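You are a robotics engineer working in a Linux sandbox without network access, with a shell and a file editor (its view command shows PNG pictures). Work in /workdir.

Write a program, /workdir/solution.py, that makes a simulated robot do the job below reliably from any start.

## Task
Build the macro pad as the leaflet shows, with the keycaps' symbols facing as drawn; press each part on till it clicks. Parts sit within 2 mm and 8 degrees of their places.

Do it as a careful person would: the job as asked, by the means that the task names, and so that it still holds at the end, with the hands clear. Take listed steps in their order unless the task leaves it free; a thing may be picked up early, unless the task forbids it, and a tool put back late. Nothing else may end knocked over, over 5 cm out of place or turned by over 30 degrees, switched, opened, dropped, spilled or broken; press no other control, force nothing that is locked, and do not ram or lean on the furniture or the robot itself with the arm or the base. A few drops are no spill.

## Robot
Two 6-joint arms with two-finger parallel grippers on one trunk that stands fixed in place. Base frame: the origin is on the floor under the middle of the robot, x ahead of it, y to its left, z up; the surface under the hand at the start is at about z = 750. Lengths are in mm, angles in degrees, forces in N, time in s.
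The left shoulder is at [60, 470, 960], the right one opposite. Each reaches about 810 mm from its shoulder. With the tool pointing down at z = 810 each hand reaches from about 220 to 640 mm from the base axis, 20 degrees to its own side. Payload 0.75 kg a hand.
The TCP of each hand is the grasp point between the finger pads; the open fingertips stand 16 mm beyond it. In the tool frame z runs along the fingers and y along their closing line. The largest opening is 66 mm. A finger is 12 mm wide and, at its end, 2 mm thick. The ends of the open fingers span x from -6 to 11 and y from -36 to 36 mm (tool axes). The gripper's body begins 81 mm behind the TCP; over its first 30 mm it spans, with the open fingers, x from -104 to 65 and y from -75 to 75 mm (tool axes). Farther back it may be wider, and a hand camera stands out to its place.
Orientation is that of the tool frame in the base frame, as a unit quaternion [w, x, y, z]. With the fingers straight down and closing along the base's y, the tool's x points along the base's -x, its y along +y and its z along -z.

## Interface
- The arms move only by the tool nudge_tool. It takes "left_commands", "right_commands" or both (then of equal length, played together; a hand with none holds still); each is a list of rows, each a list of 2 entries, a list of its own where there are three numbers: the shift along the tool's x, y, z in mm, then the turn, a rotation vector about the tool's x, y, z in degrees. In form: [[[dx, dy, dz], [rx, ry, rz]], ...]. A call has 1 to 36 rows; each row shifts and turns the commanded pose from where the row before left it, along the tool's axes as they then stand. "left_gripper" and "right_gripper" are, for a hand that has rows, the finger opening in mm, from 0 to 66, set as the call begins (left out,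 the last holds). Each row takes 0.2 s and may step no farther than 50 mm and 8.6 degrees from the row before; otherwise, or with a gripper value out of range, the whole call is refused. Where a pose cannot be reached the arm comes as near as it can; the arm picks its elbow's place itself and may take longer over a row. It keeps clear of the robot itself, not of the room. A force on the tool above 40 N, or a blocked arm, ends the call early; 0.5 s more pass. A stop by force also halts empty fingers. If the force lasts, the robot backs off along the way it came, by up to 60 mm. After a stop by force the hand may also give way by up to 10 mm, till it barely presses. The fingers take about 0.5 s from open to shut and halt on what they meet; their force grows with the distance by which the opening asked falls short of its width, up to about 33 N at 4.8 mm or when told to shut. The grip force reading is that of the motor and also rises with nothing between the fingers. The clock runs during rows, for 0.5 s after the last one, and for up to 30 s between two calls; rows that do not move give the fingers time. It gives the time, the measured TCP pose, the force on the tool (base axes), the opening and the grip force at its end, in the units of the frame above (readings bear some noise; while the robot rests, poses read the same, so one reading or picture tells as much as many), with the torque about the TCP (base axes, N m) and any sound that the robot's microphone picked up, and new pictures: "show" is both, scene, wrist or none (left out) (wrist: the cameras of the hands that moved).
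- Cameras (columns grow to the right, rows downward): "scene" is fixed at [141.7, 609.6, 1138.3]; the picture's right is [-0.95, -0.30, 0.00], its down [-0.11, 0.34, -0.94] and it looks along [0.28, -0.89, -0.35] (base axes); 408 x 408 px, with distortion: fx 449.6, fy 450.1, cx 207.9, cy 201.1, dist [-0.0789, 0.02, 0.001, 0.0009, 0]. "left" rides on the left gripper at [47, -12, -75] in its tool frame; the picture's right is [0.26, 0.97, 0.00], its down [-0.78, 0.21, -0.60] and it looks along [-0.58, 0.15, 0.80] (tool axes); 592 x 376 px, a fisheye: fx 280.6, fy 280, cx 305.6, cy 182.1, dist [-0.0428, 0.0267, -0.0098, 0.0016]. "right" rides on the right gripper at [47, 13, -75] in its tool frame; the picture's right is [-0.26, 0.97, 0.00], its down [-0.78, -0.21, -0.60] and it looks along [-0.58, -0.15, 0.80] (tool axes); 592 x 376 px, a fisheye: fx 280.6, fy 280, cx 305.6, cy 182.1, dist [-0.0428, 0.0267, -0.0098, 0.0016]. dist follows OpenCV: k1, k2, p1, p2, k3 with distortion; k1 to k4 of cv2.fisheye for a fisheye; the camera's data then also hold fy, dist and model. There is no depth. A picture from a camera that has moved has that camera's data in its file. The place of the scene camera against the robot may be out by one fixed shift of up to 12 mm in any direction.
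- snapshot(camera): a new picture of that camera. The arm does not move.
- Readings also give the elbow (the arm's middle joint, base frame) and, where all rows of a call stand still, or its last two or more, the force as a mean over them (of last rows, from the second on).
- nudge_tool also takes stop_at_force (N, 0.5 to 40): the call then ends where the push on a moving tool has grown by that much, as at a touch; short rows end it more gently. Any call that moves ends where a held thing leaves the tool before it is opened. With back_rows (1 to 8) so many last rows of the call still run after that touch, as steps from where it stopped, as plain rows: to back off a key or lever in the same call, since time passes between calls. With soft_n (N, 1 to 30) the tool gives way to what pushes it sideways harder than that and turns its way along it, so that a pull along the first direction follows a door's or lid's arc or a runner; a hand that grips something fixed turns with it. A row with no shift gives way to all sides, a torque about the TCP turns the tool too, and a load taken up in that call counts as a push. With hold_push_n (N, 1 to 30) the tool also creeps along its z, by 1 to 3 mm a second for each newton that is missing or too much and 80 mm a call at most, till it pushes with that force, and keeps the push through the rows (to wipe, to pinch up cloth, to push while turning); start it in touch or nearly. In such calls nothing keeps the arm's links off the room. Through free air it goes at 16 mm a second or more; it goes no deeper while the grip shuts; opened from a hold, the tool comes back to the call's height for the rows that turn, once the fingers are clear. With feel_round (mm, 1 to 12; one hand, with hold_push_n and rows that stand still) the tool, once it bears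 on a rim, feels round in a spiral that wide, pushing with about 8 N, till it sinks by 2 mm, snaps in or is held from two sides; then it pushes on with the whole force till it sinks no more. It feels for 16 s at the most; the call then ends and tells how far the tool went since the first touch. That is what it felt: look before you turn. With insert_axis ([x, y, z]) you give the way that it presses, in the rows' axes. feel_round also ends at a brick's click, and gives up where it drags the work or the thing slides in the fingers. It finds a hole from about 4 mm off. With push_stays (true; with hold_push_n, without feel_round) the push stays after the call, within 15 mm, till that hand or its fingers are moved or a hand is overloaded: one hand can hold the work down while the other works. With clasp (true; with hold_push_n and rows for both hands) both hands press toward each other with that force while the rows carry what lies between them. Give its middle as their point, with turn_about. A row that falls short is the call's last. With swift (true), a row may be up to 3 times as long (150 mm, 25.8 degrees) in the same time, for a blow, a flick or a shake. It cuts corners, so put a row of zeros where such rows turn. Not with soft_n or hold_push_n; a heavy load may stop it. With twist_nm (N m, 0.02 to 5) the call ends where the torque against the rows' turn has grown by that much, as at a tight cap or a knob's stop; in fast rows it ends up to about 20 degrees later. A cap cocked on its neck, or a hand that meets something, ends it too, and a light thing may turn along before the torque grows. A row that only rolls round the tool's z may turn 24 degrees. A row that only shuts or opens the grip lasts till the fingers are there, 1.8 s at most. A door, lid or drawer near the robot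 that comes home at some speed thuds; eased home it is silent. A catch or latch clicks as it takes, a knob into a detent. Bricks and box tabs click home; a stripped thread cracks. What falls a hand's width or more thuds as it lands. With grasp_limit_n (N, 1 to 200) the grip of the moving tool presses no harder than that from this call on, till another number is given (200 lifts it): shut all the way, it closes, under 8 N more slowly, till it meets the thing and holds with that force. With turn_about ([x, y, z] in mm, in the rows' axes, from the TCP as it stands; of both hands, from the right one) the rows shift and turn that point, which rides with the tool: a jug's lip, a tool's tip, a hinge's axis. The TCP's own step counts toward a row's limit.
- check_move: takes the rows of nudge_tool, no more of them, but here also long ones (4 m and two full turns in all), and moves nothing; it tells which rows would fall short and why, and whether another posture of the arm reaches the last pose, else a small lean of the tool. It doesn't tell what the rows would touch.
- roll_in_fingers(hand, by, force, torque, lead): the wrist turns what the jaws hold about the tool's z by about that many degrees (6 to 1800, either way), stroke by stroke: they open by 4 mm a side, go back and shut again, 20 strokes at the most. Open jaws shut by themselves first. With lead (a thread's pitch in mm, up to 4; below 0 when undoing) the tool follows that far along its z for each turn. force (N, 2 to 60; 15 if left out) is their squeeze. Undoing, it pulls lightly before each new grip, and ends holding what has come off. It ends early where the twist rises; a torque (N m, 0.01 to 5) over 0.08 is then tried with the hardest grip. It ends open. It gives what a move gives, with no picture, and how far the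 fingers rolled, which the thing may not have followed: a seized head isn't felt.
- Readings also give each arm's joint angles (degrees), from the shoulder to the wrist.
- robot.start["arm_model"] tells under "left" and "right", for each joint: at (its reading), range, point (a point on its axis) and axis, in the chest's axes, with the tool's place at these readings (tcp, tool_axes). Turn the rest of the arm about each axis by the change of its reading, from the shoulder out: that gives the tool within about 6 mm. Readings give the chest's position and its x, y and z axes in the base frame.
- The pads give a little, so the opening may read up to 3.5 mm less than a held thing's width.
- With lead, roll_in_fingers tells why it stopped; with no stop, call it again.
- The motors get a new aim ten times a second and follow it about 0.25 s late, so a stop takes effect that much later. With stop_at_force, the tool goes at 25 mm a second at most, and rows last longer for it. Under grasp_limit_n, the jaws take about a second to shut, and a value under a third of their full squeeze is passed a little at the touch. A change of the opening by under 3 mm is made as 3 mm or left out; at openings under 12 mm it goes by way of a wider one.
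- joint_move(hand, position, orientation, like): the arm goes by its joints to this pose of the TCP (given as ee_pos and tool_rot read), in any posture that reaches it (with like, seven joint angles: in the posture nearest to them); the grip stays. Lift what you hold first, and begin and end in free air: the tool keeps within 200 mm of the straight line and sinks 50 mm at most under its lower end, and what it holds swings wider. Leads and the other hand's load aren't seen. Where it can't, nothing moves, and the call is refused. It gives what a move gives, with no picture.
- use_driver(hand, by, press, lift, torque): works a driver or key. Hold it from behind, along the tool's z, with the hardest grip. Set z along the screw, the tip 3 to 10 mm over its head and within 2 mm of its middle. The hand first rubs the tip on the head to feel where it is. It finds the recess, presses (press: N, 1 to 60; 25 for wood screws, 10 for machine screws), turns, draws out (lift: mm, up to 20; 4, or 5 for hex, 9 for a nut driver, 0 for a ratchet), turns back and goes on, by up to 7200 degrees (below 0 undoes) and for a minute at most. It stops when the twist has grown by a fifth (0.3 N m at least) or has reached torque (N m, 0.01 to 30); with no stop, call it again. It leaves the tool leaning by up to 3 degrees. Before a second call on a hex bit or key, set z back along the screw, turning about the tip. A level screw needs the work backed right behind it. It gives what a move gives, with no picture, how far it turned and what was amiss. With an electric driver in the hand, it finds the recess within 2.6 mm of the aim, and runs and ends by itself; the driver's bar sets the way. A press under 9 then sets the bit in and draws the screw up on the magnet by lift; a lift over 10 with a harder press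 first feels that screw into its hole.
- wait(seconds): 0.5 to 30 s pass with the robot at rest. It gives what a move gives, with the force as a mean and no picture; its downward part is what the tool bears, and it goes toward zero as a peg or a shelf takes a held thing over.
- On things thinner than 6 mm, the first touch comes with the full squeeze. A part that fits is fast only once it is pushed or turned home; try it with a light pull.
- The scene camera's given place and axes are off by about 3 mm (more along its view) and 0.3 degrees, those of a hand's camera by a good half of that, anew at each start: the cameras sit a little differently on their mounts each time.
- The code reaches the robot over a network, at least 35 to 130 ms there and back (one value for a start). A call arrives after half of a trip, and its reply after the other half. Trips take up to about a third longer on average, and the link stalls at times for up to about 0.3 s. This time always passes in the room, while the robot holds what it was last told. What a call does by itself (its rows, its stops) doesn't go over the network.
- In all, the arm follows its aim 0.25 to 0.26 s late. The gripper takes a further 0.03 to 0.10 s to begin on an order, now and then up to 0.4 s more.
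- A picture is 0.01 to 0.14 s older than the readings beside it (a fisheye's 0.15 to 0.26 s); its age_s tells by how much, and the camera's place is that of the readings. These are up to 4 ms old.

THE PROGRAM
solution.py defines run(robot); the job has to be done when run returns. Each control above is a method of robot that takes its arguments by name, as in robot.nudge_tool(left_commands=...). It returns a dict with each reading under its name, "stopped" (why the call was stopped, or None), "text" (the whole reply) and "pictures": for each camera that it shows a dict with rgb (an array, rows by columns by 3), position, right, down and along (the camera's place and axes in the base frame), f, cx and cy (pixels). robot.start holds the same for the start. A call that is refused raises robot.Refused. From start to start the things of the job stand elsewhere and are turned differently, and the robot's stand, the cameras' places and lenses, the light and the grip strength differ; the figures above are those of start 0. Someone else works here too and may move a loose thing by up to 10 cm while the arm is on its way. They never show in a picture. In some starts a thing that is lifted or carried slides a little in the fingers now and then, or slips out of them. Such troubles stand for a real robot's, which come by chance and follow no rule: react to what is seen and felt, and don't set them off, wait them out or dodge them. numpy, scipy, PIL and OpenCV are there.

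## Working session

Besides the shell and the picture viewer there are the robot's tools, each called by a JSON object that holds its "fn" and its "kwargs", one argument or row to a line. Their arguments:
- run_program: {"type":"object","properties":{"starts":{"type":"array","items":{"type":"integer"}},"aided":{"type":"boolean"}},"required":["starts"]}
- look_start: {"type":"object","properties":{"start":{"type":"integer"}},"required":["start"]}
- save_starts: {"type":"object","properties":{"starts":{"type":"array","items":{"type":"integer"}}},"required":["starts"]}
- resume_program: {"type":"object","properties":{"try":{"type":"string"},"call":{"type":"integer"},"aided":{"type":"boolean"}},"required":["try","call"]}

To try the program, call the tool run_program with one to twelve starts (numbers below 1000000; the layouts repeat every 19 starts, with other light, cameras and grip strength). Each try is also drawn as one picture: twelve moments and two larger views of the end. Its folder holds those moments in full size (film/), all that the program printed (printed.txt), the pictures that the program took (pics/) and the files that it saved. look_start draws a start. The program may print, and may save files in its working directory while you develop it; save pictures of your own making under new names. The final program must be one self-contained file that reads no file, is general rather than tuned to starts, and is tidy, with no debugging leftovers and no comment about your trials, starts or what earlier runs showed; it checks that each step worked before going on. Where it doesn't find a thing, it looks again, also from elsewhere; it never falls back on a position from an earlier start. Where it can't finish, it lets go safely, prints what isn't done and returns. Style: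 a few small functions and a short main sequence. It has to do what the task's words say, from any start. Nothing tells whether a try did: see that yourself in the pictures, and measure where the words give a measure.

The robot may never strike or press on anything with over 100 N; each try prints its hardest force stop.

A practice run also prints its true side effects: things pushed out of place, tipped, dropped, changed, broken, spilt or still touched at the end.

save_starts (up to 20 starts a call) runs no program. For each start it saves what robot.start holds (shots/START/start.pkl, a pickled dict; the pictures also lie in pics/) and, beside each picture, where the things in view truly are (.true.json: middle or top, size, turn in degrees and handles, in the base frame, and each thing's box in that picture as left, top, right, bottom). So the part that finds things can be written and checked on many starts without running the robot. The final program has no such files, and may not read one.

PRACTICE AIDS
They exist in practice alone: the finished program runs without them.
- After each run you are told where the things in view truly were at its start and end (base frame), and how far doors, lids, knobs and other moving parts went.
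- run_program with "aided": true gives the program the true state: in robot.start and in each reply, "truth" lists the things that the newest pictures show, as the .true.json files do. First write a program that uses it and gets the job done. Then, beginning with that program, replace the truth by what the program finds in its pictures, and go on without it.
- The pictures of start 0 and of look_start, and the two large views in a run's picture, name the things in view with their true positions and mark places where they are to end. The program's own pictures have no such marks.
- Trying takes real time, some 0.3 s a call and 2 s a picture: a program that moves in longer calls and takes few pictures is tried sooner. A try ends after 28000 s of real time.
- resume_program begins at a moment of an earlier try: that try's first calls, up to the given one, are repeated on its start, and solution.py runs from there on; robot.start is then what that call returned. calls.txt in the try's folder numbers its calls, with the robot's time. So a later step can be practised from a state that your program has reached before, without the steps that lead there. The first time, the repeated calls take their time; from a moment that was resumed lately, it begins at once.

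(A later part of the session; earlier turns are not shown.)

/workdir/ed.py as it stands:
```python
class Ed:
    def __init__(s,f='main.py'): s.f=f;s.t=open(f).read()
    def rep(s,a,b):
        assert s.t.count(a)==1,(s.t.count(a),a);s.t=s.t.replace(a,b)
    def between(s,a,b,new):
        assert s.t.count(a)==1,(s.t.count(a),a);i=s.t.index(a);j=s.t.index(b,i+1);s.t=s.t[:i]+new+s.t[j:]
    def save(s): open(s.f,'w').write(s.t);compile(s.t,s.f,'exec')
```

```bash
cd /workdir; grep -H INSPECT runs/03[6-9]*/dev.txt runs/040*/dev.txt | sed 's/dev.txt.*score/ score/; s/runs.//' | sort -k3 -n | awk '$3>0.5' | cut -c1-190 | awk '{print}' | grep -v "score 0\.[89]\|score 1" | cut -c1-150; echo; grep -H INSPECT runs/03[6-9]*/dev.txt runs/040*/dev.txt | sed 's/dev.txt.*score/ score/; s/runs.//' | awk '$3>0.79{print $4,$3}' | sort | awk '{a[$1]=a[$1]" "$2} END{for(k in a) print k,a[k]}'
```

```text
040_start91/ score 0.52 switch [322.1  32.2 765.4] tilt 138 yaw 95 | key switch [425.0, 38.0, 777.0] yaw -89.0 tilt 0
037_start2014/ score 0.54 switch [ 221.6 -217.4  755.2] tilt 118 yaw -1 | blue keycap [328.0, -204.0, 764.0] yaw -90.0 tilt 0
037_start5002/ score 0.63 display [527.4 124.7 759.4] tilt 40 yaw 0 | key switch [462.0, 131.0, 768.0] yaw -90.0 tilt 0
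037_start5016/ score 0.63 display [248.5  48.7 756.8] tilt 43 yaw -1 | key switch [375.0, 55.0, 768.0] yaw -90.0 tilt 0
037_start5016/ score 0.65 display [248.2  58.  756.6] tilt 43 yaw -0 | key switch [375.0, 55.0, 768.0] yaw -90.0 tilt 0
037_start5016/ score 0.66 display [248.8  56.6 756.7] tilt 42 yaw 0 | key switch [375.0, 55.0, 768.0] yaw -90.0 tilt 0
037_start5002/ score 0.67 display [529.2  47.8 759.4] tilt 41 yaw -162 | key switch [462.0, 61.0, 768.0] yaw -90.0 tilt 0
037_start5016/ score 0.67 display [497.   37.9 756.6] tilt 46 yaw -179 | key switch [435.0, 55.0, 768.0] yaw -90.0 tilt 0
037_start5002/ score 0.68 display [ 249.8 -141.8  759.3] tilt 44 yaw -58 | blue keycap [354.0, -197.0, 764.0] yaw -90.0 tilt 0
037_start5002/ score 0.68 display [ 252.4 -185.1  759.6] tilt 43 yaw -58 | blue keycap [354.0, -197.0, 764.0] yaw -90.0 tilt 0
037_start5002/ score 0.68 display [ 253.2 -148.5  759.7] tilt 34 yaw 116 | blue keycap [354.0, -197.0, 764.0] yaw -90.0 tilt 0
037_start5002/ score 0.68 display [ 256.6 -143.5  759.6] tilt 36 yaw 162 | blue keycap [355.0, -197.0, 764.0] yaw -90.0 tilt 0
037_start5016/ score 0.68 display [497.1  38.5 756.7] tilt 46 yaw -180 | key switch [435.0, 55.0, 768.0] yaw -90.0 tilt 0
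037_start5016/ score 0.69 display [497.1 116.  756.7] tilt 47 yaw -178 | key switch [435.0, 125.0, 768.0] yaw -90.0 tilt 0
037_start5016/ score 0.69 display [497.2 -32.6 756.8] tilt 47 yaw -179 | key switch [435.0, 20.0, 768.0] yaw -90.0 tilt 0
037_start5016/ score 0.69 display [497.2 117.3 756.7] tilt 47 yaw -180 | key switch [435.0, 125.0, 768.0] yaw -90.0 tilt 0
037_start5002/ score 0.71 display [ 254.7 -194.3  759.4] tilt 42 yaw -56 | blue keycap [355.0, -197.0, 764.0] yaw -90.0 tilt 0
037_start5016/ score 0.72 display [506.3 -29.8 756.7] tilt 38 yaw 152 | key switch [435.0, 20.0, 768.0] yaw -90.0 tilt 0
037_start5002/ score 0.74 display [539.9 -27.  759.5] tilt 41 yaw -97 | key switch [462.0, 26.0, 768.0] yaw -90.0 tilt 0
037_start5002/ score 0.74 display [541.3 -26.  759.6] tilt 40 yaw -97 | key switch [463.0, 27.0, 768.0] yaw -90.0 tilt 0
037_start5002/ score 0.75 display [ 539.3 -135.3  759.4] tilt 38 yaw -96 | orange keycap [474.0, -197.0, 764.0] yaw -90.0 tilt 0
037_start5016/ score 0.75 display [506.3 -40.1 756.7] tilt 39 yaw 152 | key switch [435.0, 20.0, 768.0] yaw -90.0 tilt 0
038_start72/ score 0.75 blue keycap [ 376.2 -143.   763.2] tilt 3 yaw 4 | blue keycap [375.0, -144.0, 764.0] yaw -85.0 tilt 0
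038_start58/ score 0.76 switch [437.  -15.1 781.5] tilt 117 yaw 86 | key switch [437.0, -16.0, 781.0] yaw 24.0 tilt 106
038_start72/ score 0.76 small knob [ 378.7 -224.8  766.1] tilt 2 yaw -100 | key switch [418.0, -28.0, 777.0] yaw -88.0 tilt 0
040_start89/ score 0.76 switch [435.2 -12.8 785.2] tilt 1 yaw -179 | key switch [435.0, -11.0, 778.0] yaw -90.0 tilt 0
037_start5002/ score 0.77 display [ 534.1 -138.7  759.6] tilt 40 yaw -21 | orange keycap [474.0, -197.0, 764.0] yaw -90.0 tilt 0
040_start94/ score 0.77 switch [330.6  47.1 764.7] tilt 139 yaw 116 | key switch [331.0, 48.0, 766.0] yaw 113.0 tilt 141
037_start5002/ score 0.78 display [ 536.3 -125.5  759.5] tilt 41 yaw -18 | orange keycap [475.0, -197.0, 764.0] yaw -90.0 tilt 0

orange  0.83 0.84 0.87
switch  0.8 0.8 0.82 0.82 0.83 0.83 0.84 0.84 0.86 0.88 0.88 0.88 0.89 0.89 0.89 0.9 0.9 0.9 0.91 0.92 0.94 0.95 0.97 0.97 0.97 0.98 0.98 0.99 0.99 0.99 1.0 1.01 1.02 1.02 1.04
small  0.81 0.88
purple  0.85 0.86 0.91
yellow  0.85 0.86
large  0.91 0.94 0.96 0.96 0.96 0.96 0.96 0.98 0.99 0.99 1.01
teal  0.84
green  0.88
```

```bash
cd /workdir; python - <<'E'
from ed import Ed
e=Ed()
e.rep("        if score > .5:\n","        if score > .6:\n")
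e.save()
E
cat main.py dev.py > solution.py; python -c "import solution"
```

```text
(no output)
```

{"fn": "run_program", "kwargs": {
  "starts": [95,96,97,98,99,100,101,102,103,104,105,106],
  "aided": false
}}

```text
start 95: the program ran to its end; ended at 1506 s after 1248 calls; force stops 1, the hardest at 40 N; side effects: none; picture: runs/041_start95/film.png
truly, at the start (base frame, mm): key switch middle [435.0, 125.0, 768.0], turned -90.0 degrees; key switch middle [435.0, 90.0, 768.0], turned -90.0 degrees; key switch middle [435.0, 55.0, 768.0], turned -90.0 degrees; key switch middle [435.0, 20.0, 768.0], turned -90.0 degrees; key switch middle [375.0, 125.0, 768.0], turned -90.0 degrees; key switch middle [375.0, 90.0, 768.0], turned -90.0 degrees; key switch middle [375.0, 55.0, 768.0], turned -90.0 degrees; key switch middle [375.0, 20.0, 768.0], turned -90.0 degrees; red keycap middle [387.0, -301.0, 764.0], turned -90.0 degrees; orange keycap middle [447.0, -203.0, 764.0], turned -90.0 degrees; yellow keycap middle [327.0, -252.0, 764.0], turned -90.0 degrees; green keycap middle [447.0, -301.0, 764.0], turned -90.0 degrees; teal keycap middle [447.0, -252.0, 764.0], turned -90.0 degrees; blue keycap middle [327.0, -203.0, 764.0], turned -90.0 degrees; purple keycap middle [387.0, -252.0, 764.0], turned -90.0 degrees; white keycap middle [387.0, -203.0, 764.0], turned -90.0 degrees
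truly, at the end (base frame, mm): key switch middle [357.0, -38.0, 777.0], turned -90.0 degrees; key switch middle [357.0, -76.0, 777.0], turned -89.0 degrees; key switch middle [400.0, -95.0, 777.0], turned -90.0 degrees; key switch middle [357.0, -57.0, 777.0], turned -90.0 degrees; key switch middle [357.0, -95.0, 777.0], turned -90.0 degrees; red keycap middle [400.0, -38.0, 787.0], turned -92.0 degrees; orange keycap middle [400.0, -57.0, 787.0], turned -90.0 degrees; yellow keycap middle [400.0, -76.0, 787.0], turned -91.0 degrees; green keycap middle [400.0, -95.0, 787.0], turned -90.0 degrees; teal keycap middle [357.0, -38.0, 787.0], turned -90.0 degrees; blue keycap middle [357.0, -57.0, 787.0], turned -90.0 degrees; purple keycap middle [357.0, -76.0, 787.0], turned -91.0 degrees; white keycap middle [357.0, -95.0, 787.0], turned -91.0 degrees; large knob middle [366.0, -137.0, 786.0], turned -91.0 degrees; small knob middle [417.0, -137.0, 786.0], turned -87.0 degrees; small display middle [436.0, -66.0, 779.0], turned -90.0 degrees
Trouble: a move was stopped (stopped in row 6 (left hand): the held thing left the tool; the commanded pose is now the measured one) (step 4)
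Trouble: the orange keycap is not where it was (step 10)
Trouble: a move was stopped (stopped in row 1 (right hand): the force on the tool passed its limit at 40 N (the readings are from after the stop); the commanded pose is now the measured one) (step 14)
Trouble: the display did not click (step 16)
The macro pad is built. (step 19)

start 96: the program ran to its end; ended at 1306 s after 1055 calls; force stops 1, the hardest at 40 N; side effects: none; picture: runs/041_start96/film.png
truly, at the start (base frame, mm): key switch middle [585.0, 176.0, 768.0], turned -90.0 degrees; key switch middle [585.0, 141.0, 768.0], turned -90.0 degrees; key switch middle [585.0, 106.0, 768.0], turned -90.0 degrees; key switch middle [585.0, 71.0, 768.0], turned -90.0 degrees; key switch middle [525.0, 176.0, 768.0], turned -90.0 degrees; key switch middle [525.0, 141.0, 768.0], turned -90.0 degrees; key switch middle [525.0, 106.0, 768.0], turned -90.0 degrees; key switch middle [525.0, 71.0, 768.0], turned -90.0 degrees; red keycap middle [537.0, -251.0, 764.0], turned -90.0 degrees; orange keycap middle [597.0, -153.0, 764.0], turned -90.0 degrees; yellow keycap middle [477.0, -202.0, 764.0], turned -90.0 degrees; green keycap middle [597.0, -251.0, 764.0], turned -90.0 degrees; teal keycap middle [597.0, -202.0, 764.0], turned -90.0 degrees; blue keycap middle [477.0, -153.0, 764.0], turned -90.0 degrees; purple keycap middle [537.0, -202.0, 764.0], turned -90.0 degrees; white keycap middle [537.0, -153.0, 764.0], turned -90.0 degrees
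truly, at the end (base frame, mm): key switch middle [537.0, 7.0, 777.0], turned -90.0 degrees; key switch middle [536.0, -31.0, 777.0], turned -90.0 degrees; key switch middle [494.0, 7.0, 777.0], turned -90.0 degrees; key switch middle [493.0, -31.0, 777.0], turned -89.0 degrees; key switch middle [536.0, -12.0, 777.0], turned -90.0 degrees; key switch middle [536.0, -51.0, 777.0], turned -91.0 degrees; key switch middle [493.0, -12.0, 777.0], turned -90.0 degrees; key switch middle [493.0, -50.0, 777.0], turned -90.0 degrees; red keycap middle [537.0, 7.0, 787.0], turned -92.0 degrees; orange keycap middle [536.0, -12.0, 787.0], turned -89.0 degrees; yellow keycap middle [536.0, -31.0, 787.0], turned -91.0 degrees; green keycap middle [536.0, -51.0, 787.0], turned -90.0 degrees; teal keycap middle [494.0, 7.0, 787.0], turned -92.0 degrees; blue keycap middle [493.0, -12.0, 787.0], turned -90.0 degrees; purple keycap middle [493.0, -31.0, 787.0], turned -91.0 degrees; white keycap middle [493.0, -50.0, 787.0], turned -91.0 degrees
Trouble: the switch did not click (step 5)
Trouble: a move was stopped (stopped in row 2 (left hand): the force on the tool passed its limit at 40 N (the readings are from after the stop); the commanded pose is now the measured one) (step 19)
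The macro pad is built. (step 19)

start 97: the program ran to its end; ended at 1870 s after 1461 calls; force stops 1, the hardest at 40 N; side effects: none; picture: runs/041_start97/film.png
truly, at the start (base frame, mm): key switch middle [535.0, 125.0, 768.0], turned -90.0 degrees; key switch middle [535.0, 90.0, 768.0], turned -90.0 degrees; key switch middle [535.0, 55.0, 768.0], turned -90.0 degrees; key switch middle [535.0, 20.0, 768.0], turned -90.0 degrees; key switch middle [475.0, 125.0, 768.0], turned -90.0 degrees; key switch middle [475.0, 90.0, 768.0], turned -90.0 degrees; key switch middle [475.0, 55.0, 768.0], turned -90.0 degrees; key switch middle [475.0, 20.0, 768.0], turned -90.0 degrees; red keycap middle [487.0, -301.0, 764.0], turned -90.0 degrees; orange keycap middle [547.0, -203.0, 764.0], turned -90.0 degrees; yellow keycap middle [427.0, -252.0, 764.0], turned -90.0 degrees; green keycap middle [547.0, -301.0, 764.0], turned -90.0 degrees; teal keycap middle [547.0, -252.0, 764.0], turned -90.0 degrees; blue keycap middle [427.0, -203.0, 764.0], turned -90.0 degrees; purple keycap middle [487.0, -252.0, 764.0], turned -90.0 degrees; white keycap middle [487.0, -203.0, 764.0], turned -90.0 degrees
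truly, at the end (base frame, mm): key switch middle [490.0, -43.0, 777.0], turned -89.0 degrees; key switch middle [490.0, -81.0, 777.0], turned -89.0 degrees; key switch middle [447.0, -44.0, 777.0], turned -89.0 degrees; key switch middle [447.0, -82.0, 777.0], turned -89.0 degrees; key switch middle [490.0, -62.0, 777.0], turned -89.0 degrees; key switch middle [490.0, -100.0, 777.0], turned -89.0 degrees; key switch middle [447.0, -63.0, 777.0], turned 91.0 degrees; key switch middle [447.0, -101.0, 777.0], turned -89.0 degrees; red keycap middle [490.0, -43.0, 787.0], turned -89.0 degrees; orange keycap middle [490.0, -62.0, 787.0], turned -90.0 degrees; yellow keycap middle [490.0, -81.0, 787.0], turned -90.0 degrees; green keycap middle [490.0, -100.0, 787.0], turned -90.0 degrees; teal keycap middle [447.0, -44.0, 787.0], turned -89.0 degrees; blue keycap middle [447.0, -63.0, 787.0], turned -91.0 degrees; purple keycap middle [447.0, -82.0, 787.0], turned -89.0 degrees; white keycap middle [447.0, -101.0, 787.0], turned -90.0 degrees
Trouble: the switch did not click (step 5)
Trouble: something is in the way of the hand (step 5)
Trouble: the blue keycap did not click (step 14)
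Trouble: the teal keycap did not click (step 15)
Trouble: a move was stopped (stopped in row 8 (left hand): the force on the tool passed its limit at 40 N (the readings are from after the stop); the commanded pose is now the measured one) (step 19)
The macro pad is built. (step 19)

start 98: the program ran to its end; ended at 1443 s after 1174 calls; force stops 1, the hardest at 40 N; side effects: none; picture: runs/041_start98/film.png
truly, at the start (base frame, mm): key switch middle [485.0, 75.0, 768.0], turned -90.0 degrees; key switch middle [485.0, 40.0, 768.0], turned -90.0 degrees; key switch middle [485.0, 5.0, 768.0], turned -90.0 degrees; key switch middle [485.0, -30.0, 768.0], turned -90.0 degrees; key switch middle [425.0, 75.0, 768.0], turned -90.0 degrees; key switch middle [425.0, 40.0, 768.0], turned -90.0 degrees; key switch middle [425.0, 5.0, 768.0], turned -90.0 degrees; key switch middle [425.0, -30.0, 768.0], turned -90.0 degrees; red keycap middle [437.0, -351.0, 764.0], turned -90.0 degrees; orange keycap middle [497.0, -253.0, 764.0], turned -90.0 degrees; yellow keycap middle [377.0, -302.0, 764.0], turned -90.0 degrees; green keycap middle [497.0, -351.0, 764.0], turned -90.0 degrees; teal keycap middle [497.0, -302.0, 764.0], turned -90.0 degrees; blue keycap middle [377.0, -253.0, 764.0], turned -90.0 degrees; purple keycap middle [437.0, -302.0, 764.0], turned -90.0 degrees; white keycap middle [437.0, -253.0, 764.0], turned -90.0 degrees
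truly, at the end (base frame, mm): key switch middle [436.0, -91.0, 777.0], turned -90.0 degrees; key switch middle [436.0, -129.0, 777.0], turned -90.0 degrees; key switch middle [393.0, -91.0, 777.0], turned -90.0 degrees; key switch middle [393.0, -129.0, 777.0], turned -90.0 degrees; key switch middle [436.0, -110.0, 777.0], turned -90.0 degrees; key switch middle [436.0, -148.0, 777.0], turned -90.0 degrees; key switch middle [393.0, -110.0, 777.0], turned -90.0 degrees; key switch middle [393.0, -148.0, 777.0], turned -90.0 degrees; red keycap middle [436.0, -91.0, 787.0], turned -91.0 degrees; orange keycap middle [436.0, -110.0, 787.0], turned -90.0 degrees; yellow keycap middle [436.0, -129.0, 787.0], turned -90.0 degrees; green keycap middle [436.0, -148.0, 787.0], turned -87.0 degrees; teal keycap middle [393.0, -91.0, 787.0], turned -91.0 degrees; blue keycap middle [393.0, -110.0, 787.0], turned -91.0 degrees; purple keycap middle [393.0, -129.0, 787.0], turned -92.0 degrees; white keycap middle [393.0, -148.0, 787.0], turned -89.0 degrees
Trouble: a move was stopped (stopped in row 5 (left hand): the force on the tool passed its limit at 40 N (the readings are from after the stop); the commanded pose is now the measured one) (step 19)
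The macro pad is built. (step 19)

start 99: the program ran to its end; ended at 2479 s after 1619 calls; force stops 0; side effects: none; picture: runs/041_start99/film.png
truly, at the start (base frame, mm): key switch middle [535.0, 125.0, 768.0], turned -90.0 degrees; key switch middle [535.0, 90.0, 768.0], turned -90.0 degrees; key switch middle [535.0, 55.0, 768.0], turned -90.0 degrees; key switch middle [535.0, 20.0, 768.0], turned -90.0 degrees; key switch middle [475.0, 125.0, 768.0], turned -90.0 degrees; key switch middle [475.0, 90.0, 768.0], turned -90.0 degrees; key switch middle [475.0, 55.0, 768.0], turned -90.0 degrees; key switch middle [475.0, 20.0, 768.0], turned -90.0 degrees; red keycap middle [487.0, -301.0, 764.0], turned -90.0 degrees; orange keycap middle [547.0, -203.0, 764.0], turned -90.0 degrees; yellow keycap middle [427.0, -252.0, 764.0], turned -90.0 degrees; green keycap middle [547.0, -301.0, 764.0], turned -90.0 degrees; teal keycap middle [547.0, -252.0, 764.0], turned -90.0 degrees; blue keycap middle [427.0, -203.0, 764.0], turned -90.0 degrees; purple keycap middle [487.0, -252.0, 764.0], turned -90.0 degrees; white keycap middle [487.0, -203.0, 764.0], turned -90.0 degrees
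truly, at the end (base frame, mm): key switch middle [480.0, -51.0, 777.0], turned -86.0 degrees; key switch middle [482.0, -89.0, 777.0], turned -87.0 degrees; key switch middle [437.0, -53.0, 777.0], turned -86.0 degrees; key switch middle [438.0, -72.0, 777.0], turned -87.0 degrees; key switch middle [481.0, -70.0, 777.0], turned -86.0 degrees; key switch middle [483.0, -108.0, 777.0], turned -87.0 degrees; key switch middle [440.0, -110.0, 777.0], turned 94.0 degrees; key switch middle [439.0, -91.0, 777.0], turned -87.0 degrees; red keycap middle [480.0, -51.0, 787.0], turned -85.0 degrees; orange keycap middle [481.0, -70.0, 787.0], turned -88.0 degrees; yellow keycap middle [482.0, -89.0, 787.0], turned -89.0 degrees; green keycap middle [483.0, -108.0, 787.0], turned -87.0 degrees; teal keycap middle [437.0, -53.0, 787.0], turned -90.0 degrees; blue keycap middle [438.0, -72.0, 787.0], turned -91.0 degrees; purple keycap middle [439.0, -91.0, 787.0], turned -88.0 degrees; white keycap middle [440.0, -110.0, 787.0], turned -87.0 degrees
Trouble: a move was stopped (stopped in row 6 (left hand): the held thing left the tool; the commanded pose is now the measured one) (step 5)
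Trouble: the switch was not gripped (step 5)
Trouble: the switch was not found (step 7)
Trouble: something is in the way of the hand (step 7)
Trouble: the switch could not be turned right (step 7)
The macro pad is built. (step 19)

start 100: the program ran to its end; ended at 1476 s after 1143 calls; force stops 0; side effects: none; picture: runs/041_start100/film.png
truly, at the start (base frame, mm): key switch middle [485.0, 125.0, 768.0], turned -90.0 degrees; key switch middle [485.0, 90.0, 768.0], turned -90.0 degrees; key switch middle [485.0, 55.0, 768.0], turned -90.0 degrees; key switch middle [485.0, 20.0, 768.0], turned -90.0 degrees; key switch middle [425.0, 125.0, 768.0], turned -90.0 degrees; key switch middle [425.0, 90.0, 768.0], turned -90.0 degrees; key switch middle [425.0, 55.0, 768.0], turned -90.0 degrees; key switch middle [425.0, 20.0, 768.0], turned -90.0 degrees; red keycap middle [437.0, -301.0, 764.0], turned -90.0 degrees; orange keycap middle [497.0, -203.0, 764.0], turned -90.0 degrees; yellow keycap middle [377.0, -252.0, 764.0], turned -90.0 degrees; green keycap middle [497.0, -301.0, 764.0], turned -90.0 degrees; teal keycap middle [497.0, -252.0, 764.0], turned -90.0 degrees; blue keycap middle [377.0, -203.0, 764.0], turned -90.0 degrees; purple keycap middle [437.0, -252.0, 764.0], turned -90.0 degrees; white keycap middle [437.0, -203.0, 764.0], turned -90.0 degrees
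truly, at the end (base frame, mm): key switch middle [431.0, -68.0, 777.0], turned -89.0 degrees; key switch middle [387.0, -31.0, 777.0], turned -89.0 degrees; key switch middle [388.0, -69.0, 777.0], turned -89.0 degrees; key switch middle [431.0, -49.0, 777.0], turned -89.0 degrees; key switch middle [431.0, -87.0, 777.0], turned 1.0 degrees; key switch middle [388.0, -50.0, 777.0], turned -89.0 degrees; key switch middle [388.0, -88.0, 777.0], turned -89.0 degrees; red keycap middle [430.0, -30.0, 787.0], turned -89.0 degrees; orange keycap middle [431.0, -49.0, 787.0], turned -90.0 degrees; yellow keycap middle [431.0, -68.0, 787.0], turned -90.0 degrees; green keycap middle [431.0, -87.0, 787.0], turned -88.0 degrees; teal keycap middle [387.0, -31.0, 787.0], turned -88.0 degrees; blue keycap middle [388.0, -50.0, 787.0], turned -91.0 degrees; purple keycap middle [388.0, -69.0, 787.0], turned -90.0 degrees; white keycap middle [388.0, -88.0, 787.0], turned -89.0 degrees; large knob middle [397.0, -129.0, 786.0], turned -101.0 degrees
Trouble: a move was stopped (stopped in row 6 (right hand): the held thing left the tool; the commanded pose is now the measured one) (step 3)
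The macro pad is built. (step 19)

start 101: the program ran to its end; ended at 1388 s after 1012 calls; force stops 0; side effects: none; picture: runs/041_start101/film.png
truly, at the start (base frame, mm): key switch middle [435.0, 76.0, 768.0], turned -90.0 degrees; key switch middle [435.0, 41.0, 768.0], turned -90.0 degrees; key switch middle [435.0, 6.0, 768.0], turned -90.0 degrees; key switch middle [435.0, -29.0, 768.0], turned -90.0 degrees; key switch middle [375.0, 76.0, 768.0], turned -90.0 degrees; key switch middle [375.0, 41.0, 768.0], turned -90.0 degrees; key switch middle [375.0, 6.0, 768.0], turned -90.0 degrees; key switch middle [375.0, -29.0, 768.0], turned -90.0 degrees; red keycap middle [387.0, -351.0, 764.0], turned -90.0 degrees; orange keycap middle [447.0, -253.0, 764.0], turned -90.0 degrees; yellow keycap middle [327.0, -302.0, 764.0], turned -90.0 degrees; green keycap middle [447.0, -351.0, 764.0], turned -90.0 degrees; teal keycap middle [447.0, -302.0, 764.0], turned -90.0 degrees; blue keycap middle [327.0, -253.0, 764.0], turned -90.0 degrees; purple keycap middle [387.0, -302.0, 764.0], turned -90.0 degrees; white keycap middle [387.0, -253.0, 764.0], turned -90.0 degrees
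truly, at the end (base frame, mm): key switch middle [399.0, -90.0, 777.0], turned -89.0 degrees; key switch middle [356.0, -91.0, 777.0], turned -89.0 degrees; key switch middle [400.0, -147.0, 777.0], turned -88.0 degrees; key switch middle [357.0, -148.0, 777.0], turned -88.0 degrees; red keycap middle [399.0, -90.0, 787.0], turned -90.0 degrees; orange keycap middle [399.0, -109.0, 787.0], turned -89.0 degrees; yellow keycap middle [399.0, -128.0, 787.0], turned -88.0 degrees; green keycap middle [400.0, -147.0, 787.0], turned -88.0 degrees; teal keycap middle [356.0, -91.0, 787.0], turned -89.0 degrees; blue keycap middle [356.0, -110.0, 787.0], turned -89.0 degrees; purple keycap middle [356.0, -129.0, 787.0], turned -89.0 degrees; white keycap middle [357.0, -148.0, 787.0], turned -89.0 degrees; large knob middle [311.0, 66.0, 766.0], turned -90.0 degrees; small knob middle [311.0, 11.0, 766.0], turned -90.0 degrees; small display middle [295.0, -122.0, 767.0], turned -88.0 degrees; microfibre cloth middle [382.0, 348.0, 753.0], its own corners [[279.0, 455.0, 753.0], [273.0, 251.0, 753.0], [479.0, 244.0, 753.0], [485.0, 449.0, 754.0]], 100% lying open
Trouble: the display did not click (step 16)
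Trouble: the display did not click (step 16)
Trouble: the display did not click (step 16)
Trouble: the display was not found (step 16)
Trouble: the display was not found (step 16)
Trouble: the display was not found (step 16)
Trouble: the display was not found (step 16)
Trouble: the display was not found (step 16)
Trouble: the display was not found (step 16)
Not fitted: display, small knob, large knob. (step 16)

start 102: the program ran to its end; ended at 1241 s after 1034 calls; force stops 0; side effects: none; picture: runs/041_start102/film.png
truly, at the start (base frame, mm): key switch middle [435.0, 226.0, 768.0], turned -90.0 degrees; key switch middle [435.0, 191.0, 768.0], turned -90.0 degrees; key switch middle [435.0, 156.0, 768.0], turned -90.0 degrees; key switch middle [435.0, 121.0, 768.0], turned -90.0 degrees; key switch middle [375.0, 226.0, 768.0], turned -90.0 degrees; key switch middle [375.0, 191.0, 768.0], turned -90.0 degrees; key switch middle [375.0, 156.0, 768.0], turned -90.0 degrees; key switch middle [375.0, 121.0, 768.0], turned -90.0 degrees; red keycap middle [387.0, -201.0, 764.0], turned -90.0 degrees; orange keycap middle [447.0, -103.0, 764.0], turned -90.0 degrees; yellow keycap middle [327.0, -152.0, 764.0], turned -90.0 degrees; green keycap middle [447.0, -201.0, 764.0], turned -90.0 degrees; teal keycap middle [447.0, -152.0, 764.0], turned -90.0 degrees; blue keycap middle [327.0, -103.0, 764.0], turned -90.0 degrees; purple keycap middle [387.0, -152.0, 764.0], turned -90.0 degrees; white keycap middle [387.0, -103.0, 764.0], turned -90.0 degrees
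truly, at the end (base frame, mm): key switch middle [394.0, 4.0, 777.0], turned -89.0 degrees; key switch middle [351.0, 4.0, 777.0], turned -89.0 degrees; red keycap middle [394.0, 61.0, 787.0], turned -91.0 degrees; orange keycap middle [394.0, 42.0, 787.0], turned -91.0 degrees; yellow keycap middle [394.0, 23.0, 787.0], turned -89.0 degrees; green keycap middle [394.0, 4.0, 787.0], turned -89.0 degrees; teal keycap middle [351.0, 61.0, 787.0], turned -90.0 degrees; blue keycap middle [351.0, 42.0, 787.0], turned -89.0 degrees; purple keycap middle [351.0, 23.0, 787.0], turned -91.0 degrees; white keycap middle [351.0, 4.0, 787.0], turned -91.0 degrees; large knob middle [360.0, -38.0, 786.0], turned -86.0 degrees; small knob middle [411.0, -38.0, 786.0], turned -87.0 degrees; small display middle [430.0, 33.0, 779.0], turned -90.0 degrees; microfibre cloth middle [382.0, 498.0, 753.0], its own corners [[279.0, 605.0, 753.0], [273.0, 401.0, 753.0], [479.0, 394.0, 753.0], [485.0, 599.0, 754.0]], 100% lying open; grey felt coaster middle [580.0, 430.0, 752.0], turned -90.0 degrees; grey project board middle [376.0, 11.0, 761.0], turned -90.0 degrees
Trouble: the green keycap is not where it was (step 8)
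The macro pad is built. (step 19)

start 103: the program ran to its end; ended at 1176 s after 1008 calls; force stops 0; side effects: none; picture: runs/041_start103/film.png
truly, at the start (base frame, mm): key switch middle [435.0, 176.0, 768.0], turned -90.0 degrees; key switch middle [435.0, 141.0, 768.0], turned -90.0 degrees; key switch middle [435.0, 106.0, 768.0], turned -90.0 degrees; key switch middle [435.0, 71.0, 768.0], turned -90.0 degrees; key switch middle [375.0, 176.0, 768.0], turned -90.0 degrees; key switch middle [375.0, 141.0, 768.0], turned -90.0 degrees; key switch middle [375.0, 106.0, 768.0], turned -90.0 degrees; key switch middle [375.0, 71.0, 768.0], turned -90.0 degrees; red keycap middle [387.0, -251.0, 764.0], turned -90.0 degrees; orange keycap middle [447.0, -153.0, 764.0], turned -90.0 degrees; yellow keycap middle [327.0, -202.0, 764.0], turned -90.0 degrees; green keycap middle [447.0, -251.0, 764.0], turned -90.0 degrees; teal keycap middle [447.0, -202.0, 764.0], turned -90.0 degrees; blue keycap middle [327.0, -153.0, 764.0], turned -90.0 degrees; purple keycap middle [387.0, -202.0, 764.0], turned -90.0 degrees; white keycap middle [387.0, -153.0, 764.0], turned -90.0 degrees
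truly, at the end (base frame, mm): key switch middle [401.0, -47.0, 777.0], turned -89.0 degrees; key switch middle [358.0, -47.0, 777.0], turned -89.0 degrees; red keycap middle [400.0, 10.0, 787.0], turned -90.0 degrees; orange keycap middle [400.0, -9.0, 787.0], turned -91.0 degrees; yellow keycap middle [401.0, -28.0, 787.0], turned -91.0 degrees; green keycap middle [401.0, -47.0, 787.0], turned -92.0 degrees; teal keycap middle [357.0, 10.0, 787.0], turned -91.0 degrees; blue keycap middle [357.0, -9.0, 787.0], turned -90.0 degrees; purple keycap middle [358.0, -28.0, 787.0], turned -89.0 degrees; white keycap middle [358.0, -47.0, 787.0], turned -91.0 degrees; large knob middle [366.0, -89.0, 786.0], turned -90.0 degrees; small knob middle [417.0, -88.0, 786.0], turned -91.0 degrees; small display middle [437.0, -18.0, 779.0], turned -89.0 degrees; microfibre cloth middle [382.0, 448.0, 753.0], its own corners [[279.0, 555.0, 753.0], [273.0, 351.0, 753.0], [479.0, 344.0, 753.0], [485.0, 549.0, 754.0]], 100% lying open; grey felt coaster middle [580.0, 380.0, 752.0], turned -90.0 degrees; macro pad case middle [395.0, -42.0, 774.0], turned -89.0 degrees
The macro pad is built. (step 19)

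start 104: the program ran to its end; ended at 1534 s after 1213 calls; force stops 0; side effects: none; picture: runs/041_start104/film.png
truly, at the start (base frame, mm): key switch middle [485.0, 176.0, 768.0], turned -90.0 degrees; key switch middle [485.0, 141.0, 768.0], turned -90.0 degrees; key switch middle [485.0, 106.0, 768.0], turned -90.0 degrees; key switch middle [485.0, 71.0, 768.0], turned -90.0 degrees; key switch middle [425.0, 176.0, 768.0], turned -90.0 degrees; key switch middle [425.0, 141.0, 768.0], turned -90.0 degrees; key switch middle [425.0, 106.0, 768.0], turned -90.0 degrees; key switch middle [425.0, 71.0, 768.0], turned -90.0 degrees; red keycap middle [437.0, -251.0, 764.0], turned -90.0 degrees; orange keycap middle [497.0, -153.0, 764.0], turned -90.0 degrees; yellow keycap middle [377.0, -202.0, 764.0], turned -90.0 degrees; green keycap middle [497.0, -251.0, 764.0], turned -90.0 degrees; teal keycap middle [497.0, -202.0, 764.0], turned -90.0 degrees; blue keycap middle [377.0, -153.0, 764.0], turned -90.0 degrees; purple keycap middle [437.0, -202.0, 764.0], turned -90.0 degrees; white keycap middle [437.0, -153.0, 764.0], turned -90.0 degrees
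truly, at the end (base frame, mm): key switch middle [444.0, 7.0, 777.0], turned -91.0 degrees; key switch middle [401.0, 7.0, 777.0], turned -91.0 degrees; key switch middle [443.0, -51.0, 777.0], turned -92.0 degrees; key switch middle [400.0, -50.0, 777.0], turned -91.0 degrees; red keycap middle [444.0, 7.0, 787.0], turned -92.0 degrees; orange keycap middle [444.0, -13.0, 787.0], turned -93.0 degrees; yellow keycap middle [443.0, -32.0, 787.0], turned -92.0 degrees; green keycap middle [443.0, -51.0, 787.0], turned -93.0 degrees; teal keycap middle [401.0, 7.0, 787.0], turned -92.0 degrees; blue keycap middle [401.0, -12.0, 787.0], turned -92.0 degrees; purple keycap middle [400.0, -31.0, 787.0], turned -92.0 degrees; white keycap middle [400.0, -50.0, 787.0], turned -92.0 degrees; large knob middle [407.0, -92.0, 786.0], turned -89.0 degrees; small knob middle [458.0, -93.0, 786.0], turned -95.0 degrees; small display middle [480.0, -23.0, 779.0], turned -92.0 degrees; microfibre cloth middle [432.0, 448.0, 753.0], its own corners [[329.0, 555.0, 753.0], [323.0, 351.0, 753.0], [529.0, 344.0, 753.0], [535.0, 549.0, 754.0]], 100% lying open
Trouble: a move was stopped (stopped in row 7 (left hand): the held thing left the tool; the commanded pose is now the measured one) (step 6)
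Trouble: the switch has slipped out (step 6)
Trouble: a move was stopped (stopped in row 10 (left hand): the held thing left the tool; the commanded pose is now the measured one) (step 18)
The macro pad is built. (step 19)

start 105: the program ran to its end; ended at 1592 s after 1313 calls; force stops 0; side effects: none; picture: runs/041_start105/film.png
truly, at the start (base frame, mm): key switch middle [585.0, 176.0, 768.0], turned -90.0 degrees; key switch middle [585.0, 141.0, 768.0], turned -90.0 degrees; key switch middle [585.0, 106.0, 768.0], turned -90.0 degrees; key switch middle [585.0, 71.0, 768.0], turned -90.0 degrees; key switch middle [525.0, 176.0, 768.0], turned -90.0 degrees; key switch middle [525.0, 141.0, 768.0], turned -90.0 degrees; key switch middle [525.0, 106.0, 768.0], turned -90.0 degrees; key switch middle [525.0, 71.0, 768.0], turned -90.0 degrees; red keycap middle [537.0, -251.0, 764.0], turned -90.0 degrees; orange keycap middle [597.0, -153.0, 764.0], turned -90.0 degrees; yellow keycap middle [477.0, -202.0, 764.0], turned -90.0 degrees; green keycap middle [597.0, -251.0, 764.0], turned -90.0 degrees; teal keycap middle [597.0, -202.0, 764.0], turned -90.0 degrees; blue keycap middle [477.0, -153.0, 764.0], turned -90.0 degrees; purple keycap middle [537.0, -202.0, 764.0], turned -90.0 degrees; white keycap middle [537.0, -153.0, 764.0], turned -90.0 degrees
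truly, at the end (base frame, mm): key switch middle [532.0, 9.0, 777.0], turned -88.0 degrees; key switch middle [533.0, -29.0, 777.0], turned -88.0 degrees; key switch middle [490.0, 8.0, 777.0], turned -89.0 degrees; key switch middle [490.0, -30.0, 777.0], turned -89.0 degrees; key switch middle [533.0, -10.0, 777.0], turned -89.0 degrees; key switch middle [534.0, -48.0, 777.0], turned -89.0 degrees; key switch middle [490.0, -11.0, 777.0], turned -89.0 degrees; key switch middle [491.0, -49.0, 777.0], turned -89.0 degrees; red keycap middle [532.0, 9.0, 787.0], turned -89.0 degrees; orange keycap middle [533.0, -10.0, 787.0], turned -89.0 degrees; yellow keycap middle [533.0, -29.0, 787.0], turned -89.0 degrees; green keycap middle [534.0, -48.0, 787.0], turned -89.0 degrees; teal keycap middle [490.0, 8.0, 787.0], turned -90.0 degrees; blue keycap middle [490.0, -11.0, 787.0], turned -89.0 degrees; purple keycap middle [490.0, -30.0, 787.0], turned -90.0 degrees; white keycap middle [491.0, -49.0, 787.0], turned -89.0 degrees
Trouble: something is in the way of the hand (step 18)
Trouble: something is in the way of the hand (step 18)
The macro pad is built. (step 19)

start 106: the program ran to its end; ended at 1316 s after 1140 calls; force stops 0; side effects: none; picture: runs/041_start106/film.png
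truly, at the start (base frame, mm): key switch middle [435.0, 126.0, 768.0], turned -90.0 degrees; key switch middle [435.0, 91.0, 768.0], turned -90.0 degrees; key switch middle [435.0, 56.0, 768.0], turned -90.0 degrees; key switch middle [435.0, 21.0, 768.0], turned -90.0 degrees; key switch middle [375.0, 126.0, 768.0], turned -90.0 degrees; key switch middle [375.0, 91.0, 768.0], turned -90.0 degrees; key switch middle [375.0, 56.0, 768.0], turned -90.0 degrees; key switch middle [375.0, 21.0, 768.0], turned -90.0 degrees; red keycap middle [387.0, -301.0, 764.0], turned -90.0 degrees; orange keycap middle [447.0, -203.0, 764.0], turned -90.0 degrees; yellow keycap middle [327.0, -252.0, 764.0], turned -90.0 degrees; green keycap middle [447.0, -301.0, 764.0], turned -90.0 degrees; teal keycap middle [447.0, -252.0, 764.0], turned -90.0 degrees; blue keycap middle [327.0, -203.0, 764.0], turned -90.0 degrees; purple keycap middle [387.0, -252.0, 764.0], turned -90.0 degrees; white keycap middle [387.0, -203.0, 764.0], turned -90.0 degrees
truly, at the end (base frame, mm): key switch middle [392.0, -85.0, 777.0], turned -85.0 degrees; key switch middle [346.0, -51.0, 777.0], turned -85.0 degrees; key switch middle [349.0, -89.0, 777.0], turned -85.0 degrees; key switch middle [390.0, -66.0, 777.0], turned -85.0 degrees; key switch middle [394.0, -104.0, 777.0], turned -85.0 degrees; key switch middle [347.0, -70.0, 777.0], turned -85.0 degrees; key switch middle [351.0, -108.0, 777.0], turned -85.0 degrees; red keycap middle [388.0, -47.0, 787.0], turned -86.0 degrees; orange keycap middle [390.0, -66.0, 787.0], turned -86.0 degrees; yellow keycap middle [392.0, -85.0, 787.0], turned -85.0 degrees; green keycap middle [394.0, -104.0, 787.0], turned -85.0 degrees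; teal keycap middle [346.0, -51.0, 787.0], turned -85.0 degrees; blue keycap middle [347.0, -70.0, 787.0], turned -86.0 degrees; purple keycap middle [349.0, -89.0, 787.0], turned -88.0 degrees; white keycap middle [351.0, -108.0, 787.0], turned -86.0 degrees; large knob middle [363.0, -149.0, 786.0], turned -132.0 degrees
Trouble: the large knob did not click (step 18)
The macro pad is built. (step 19)
```

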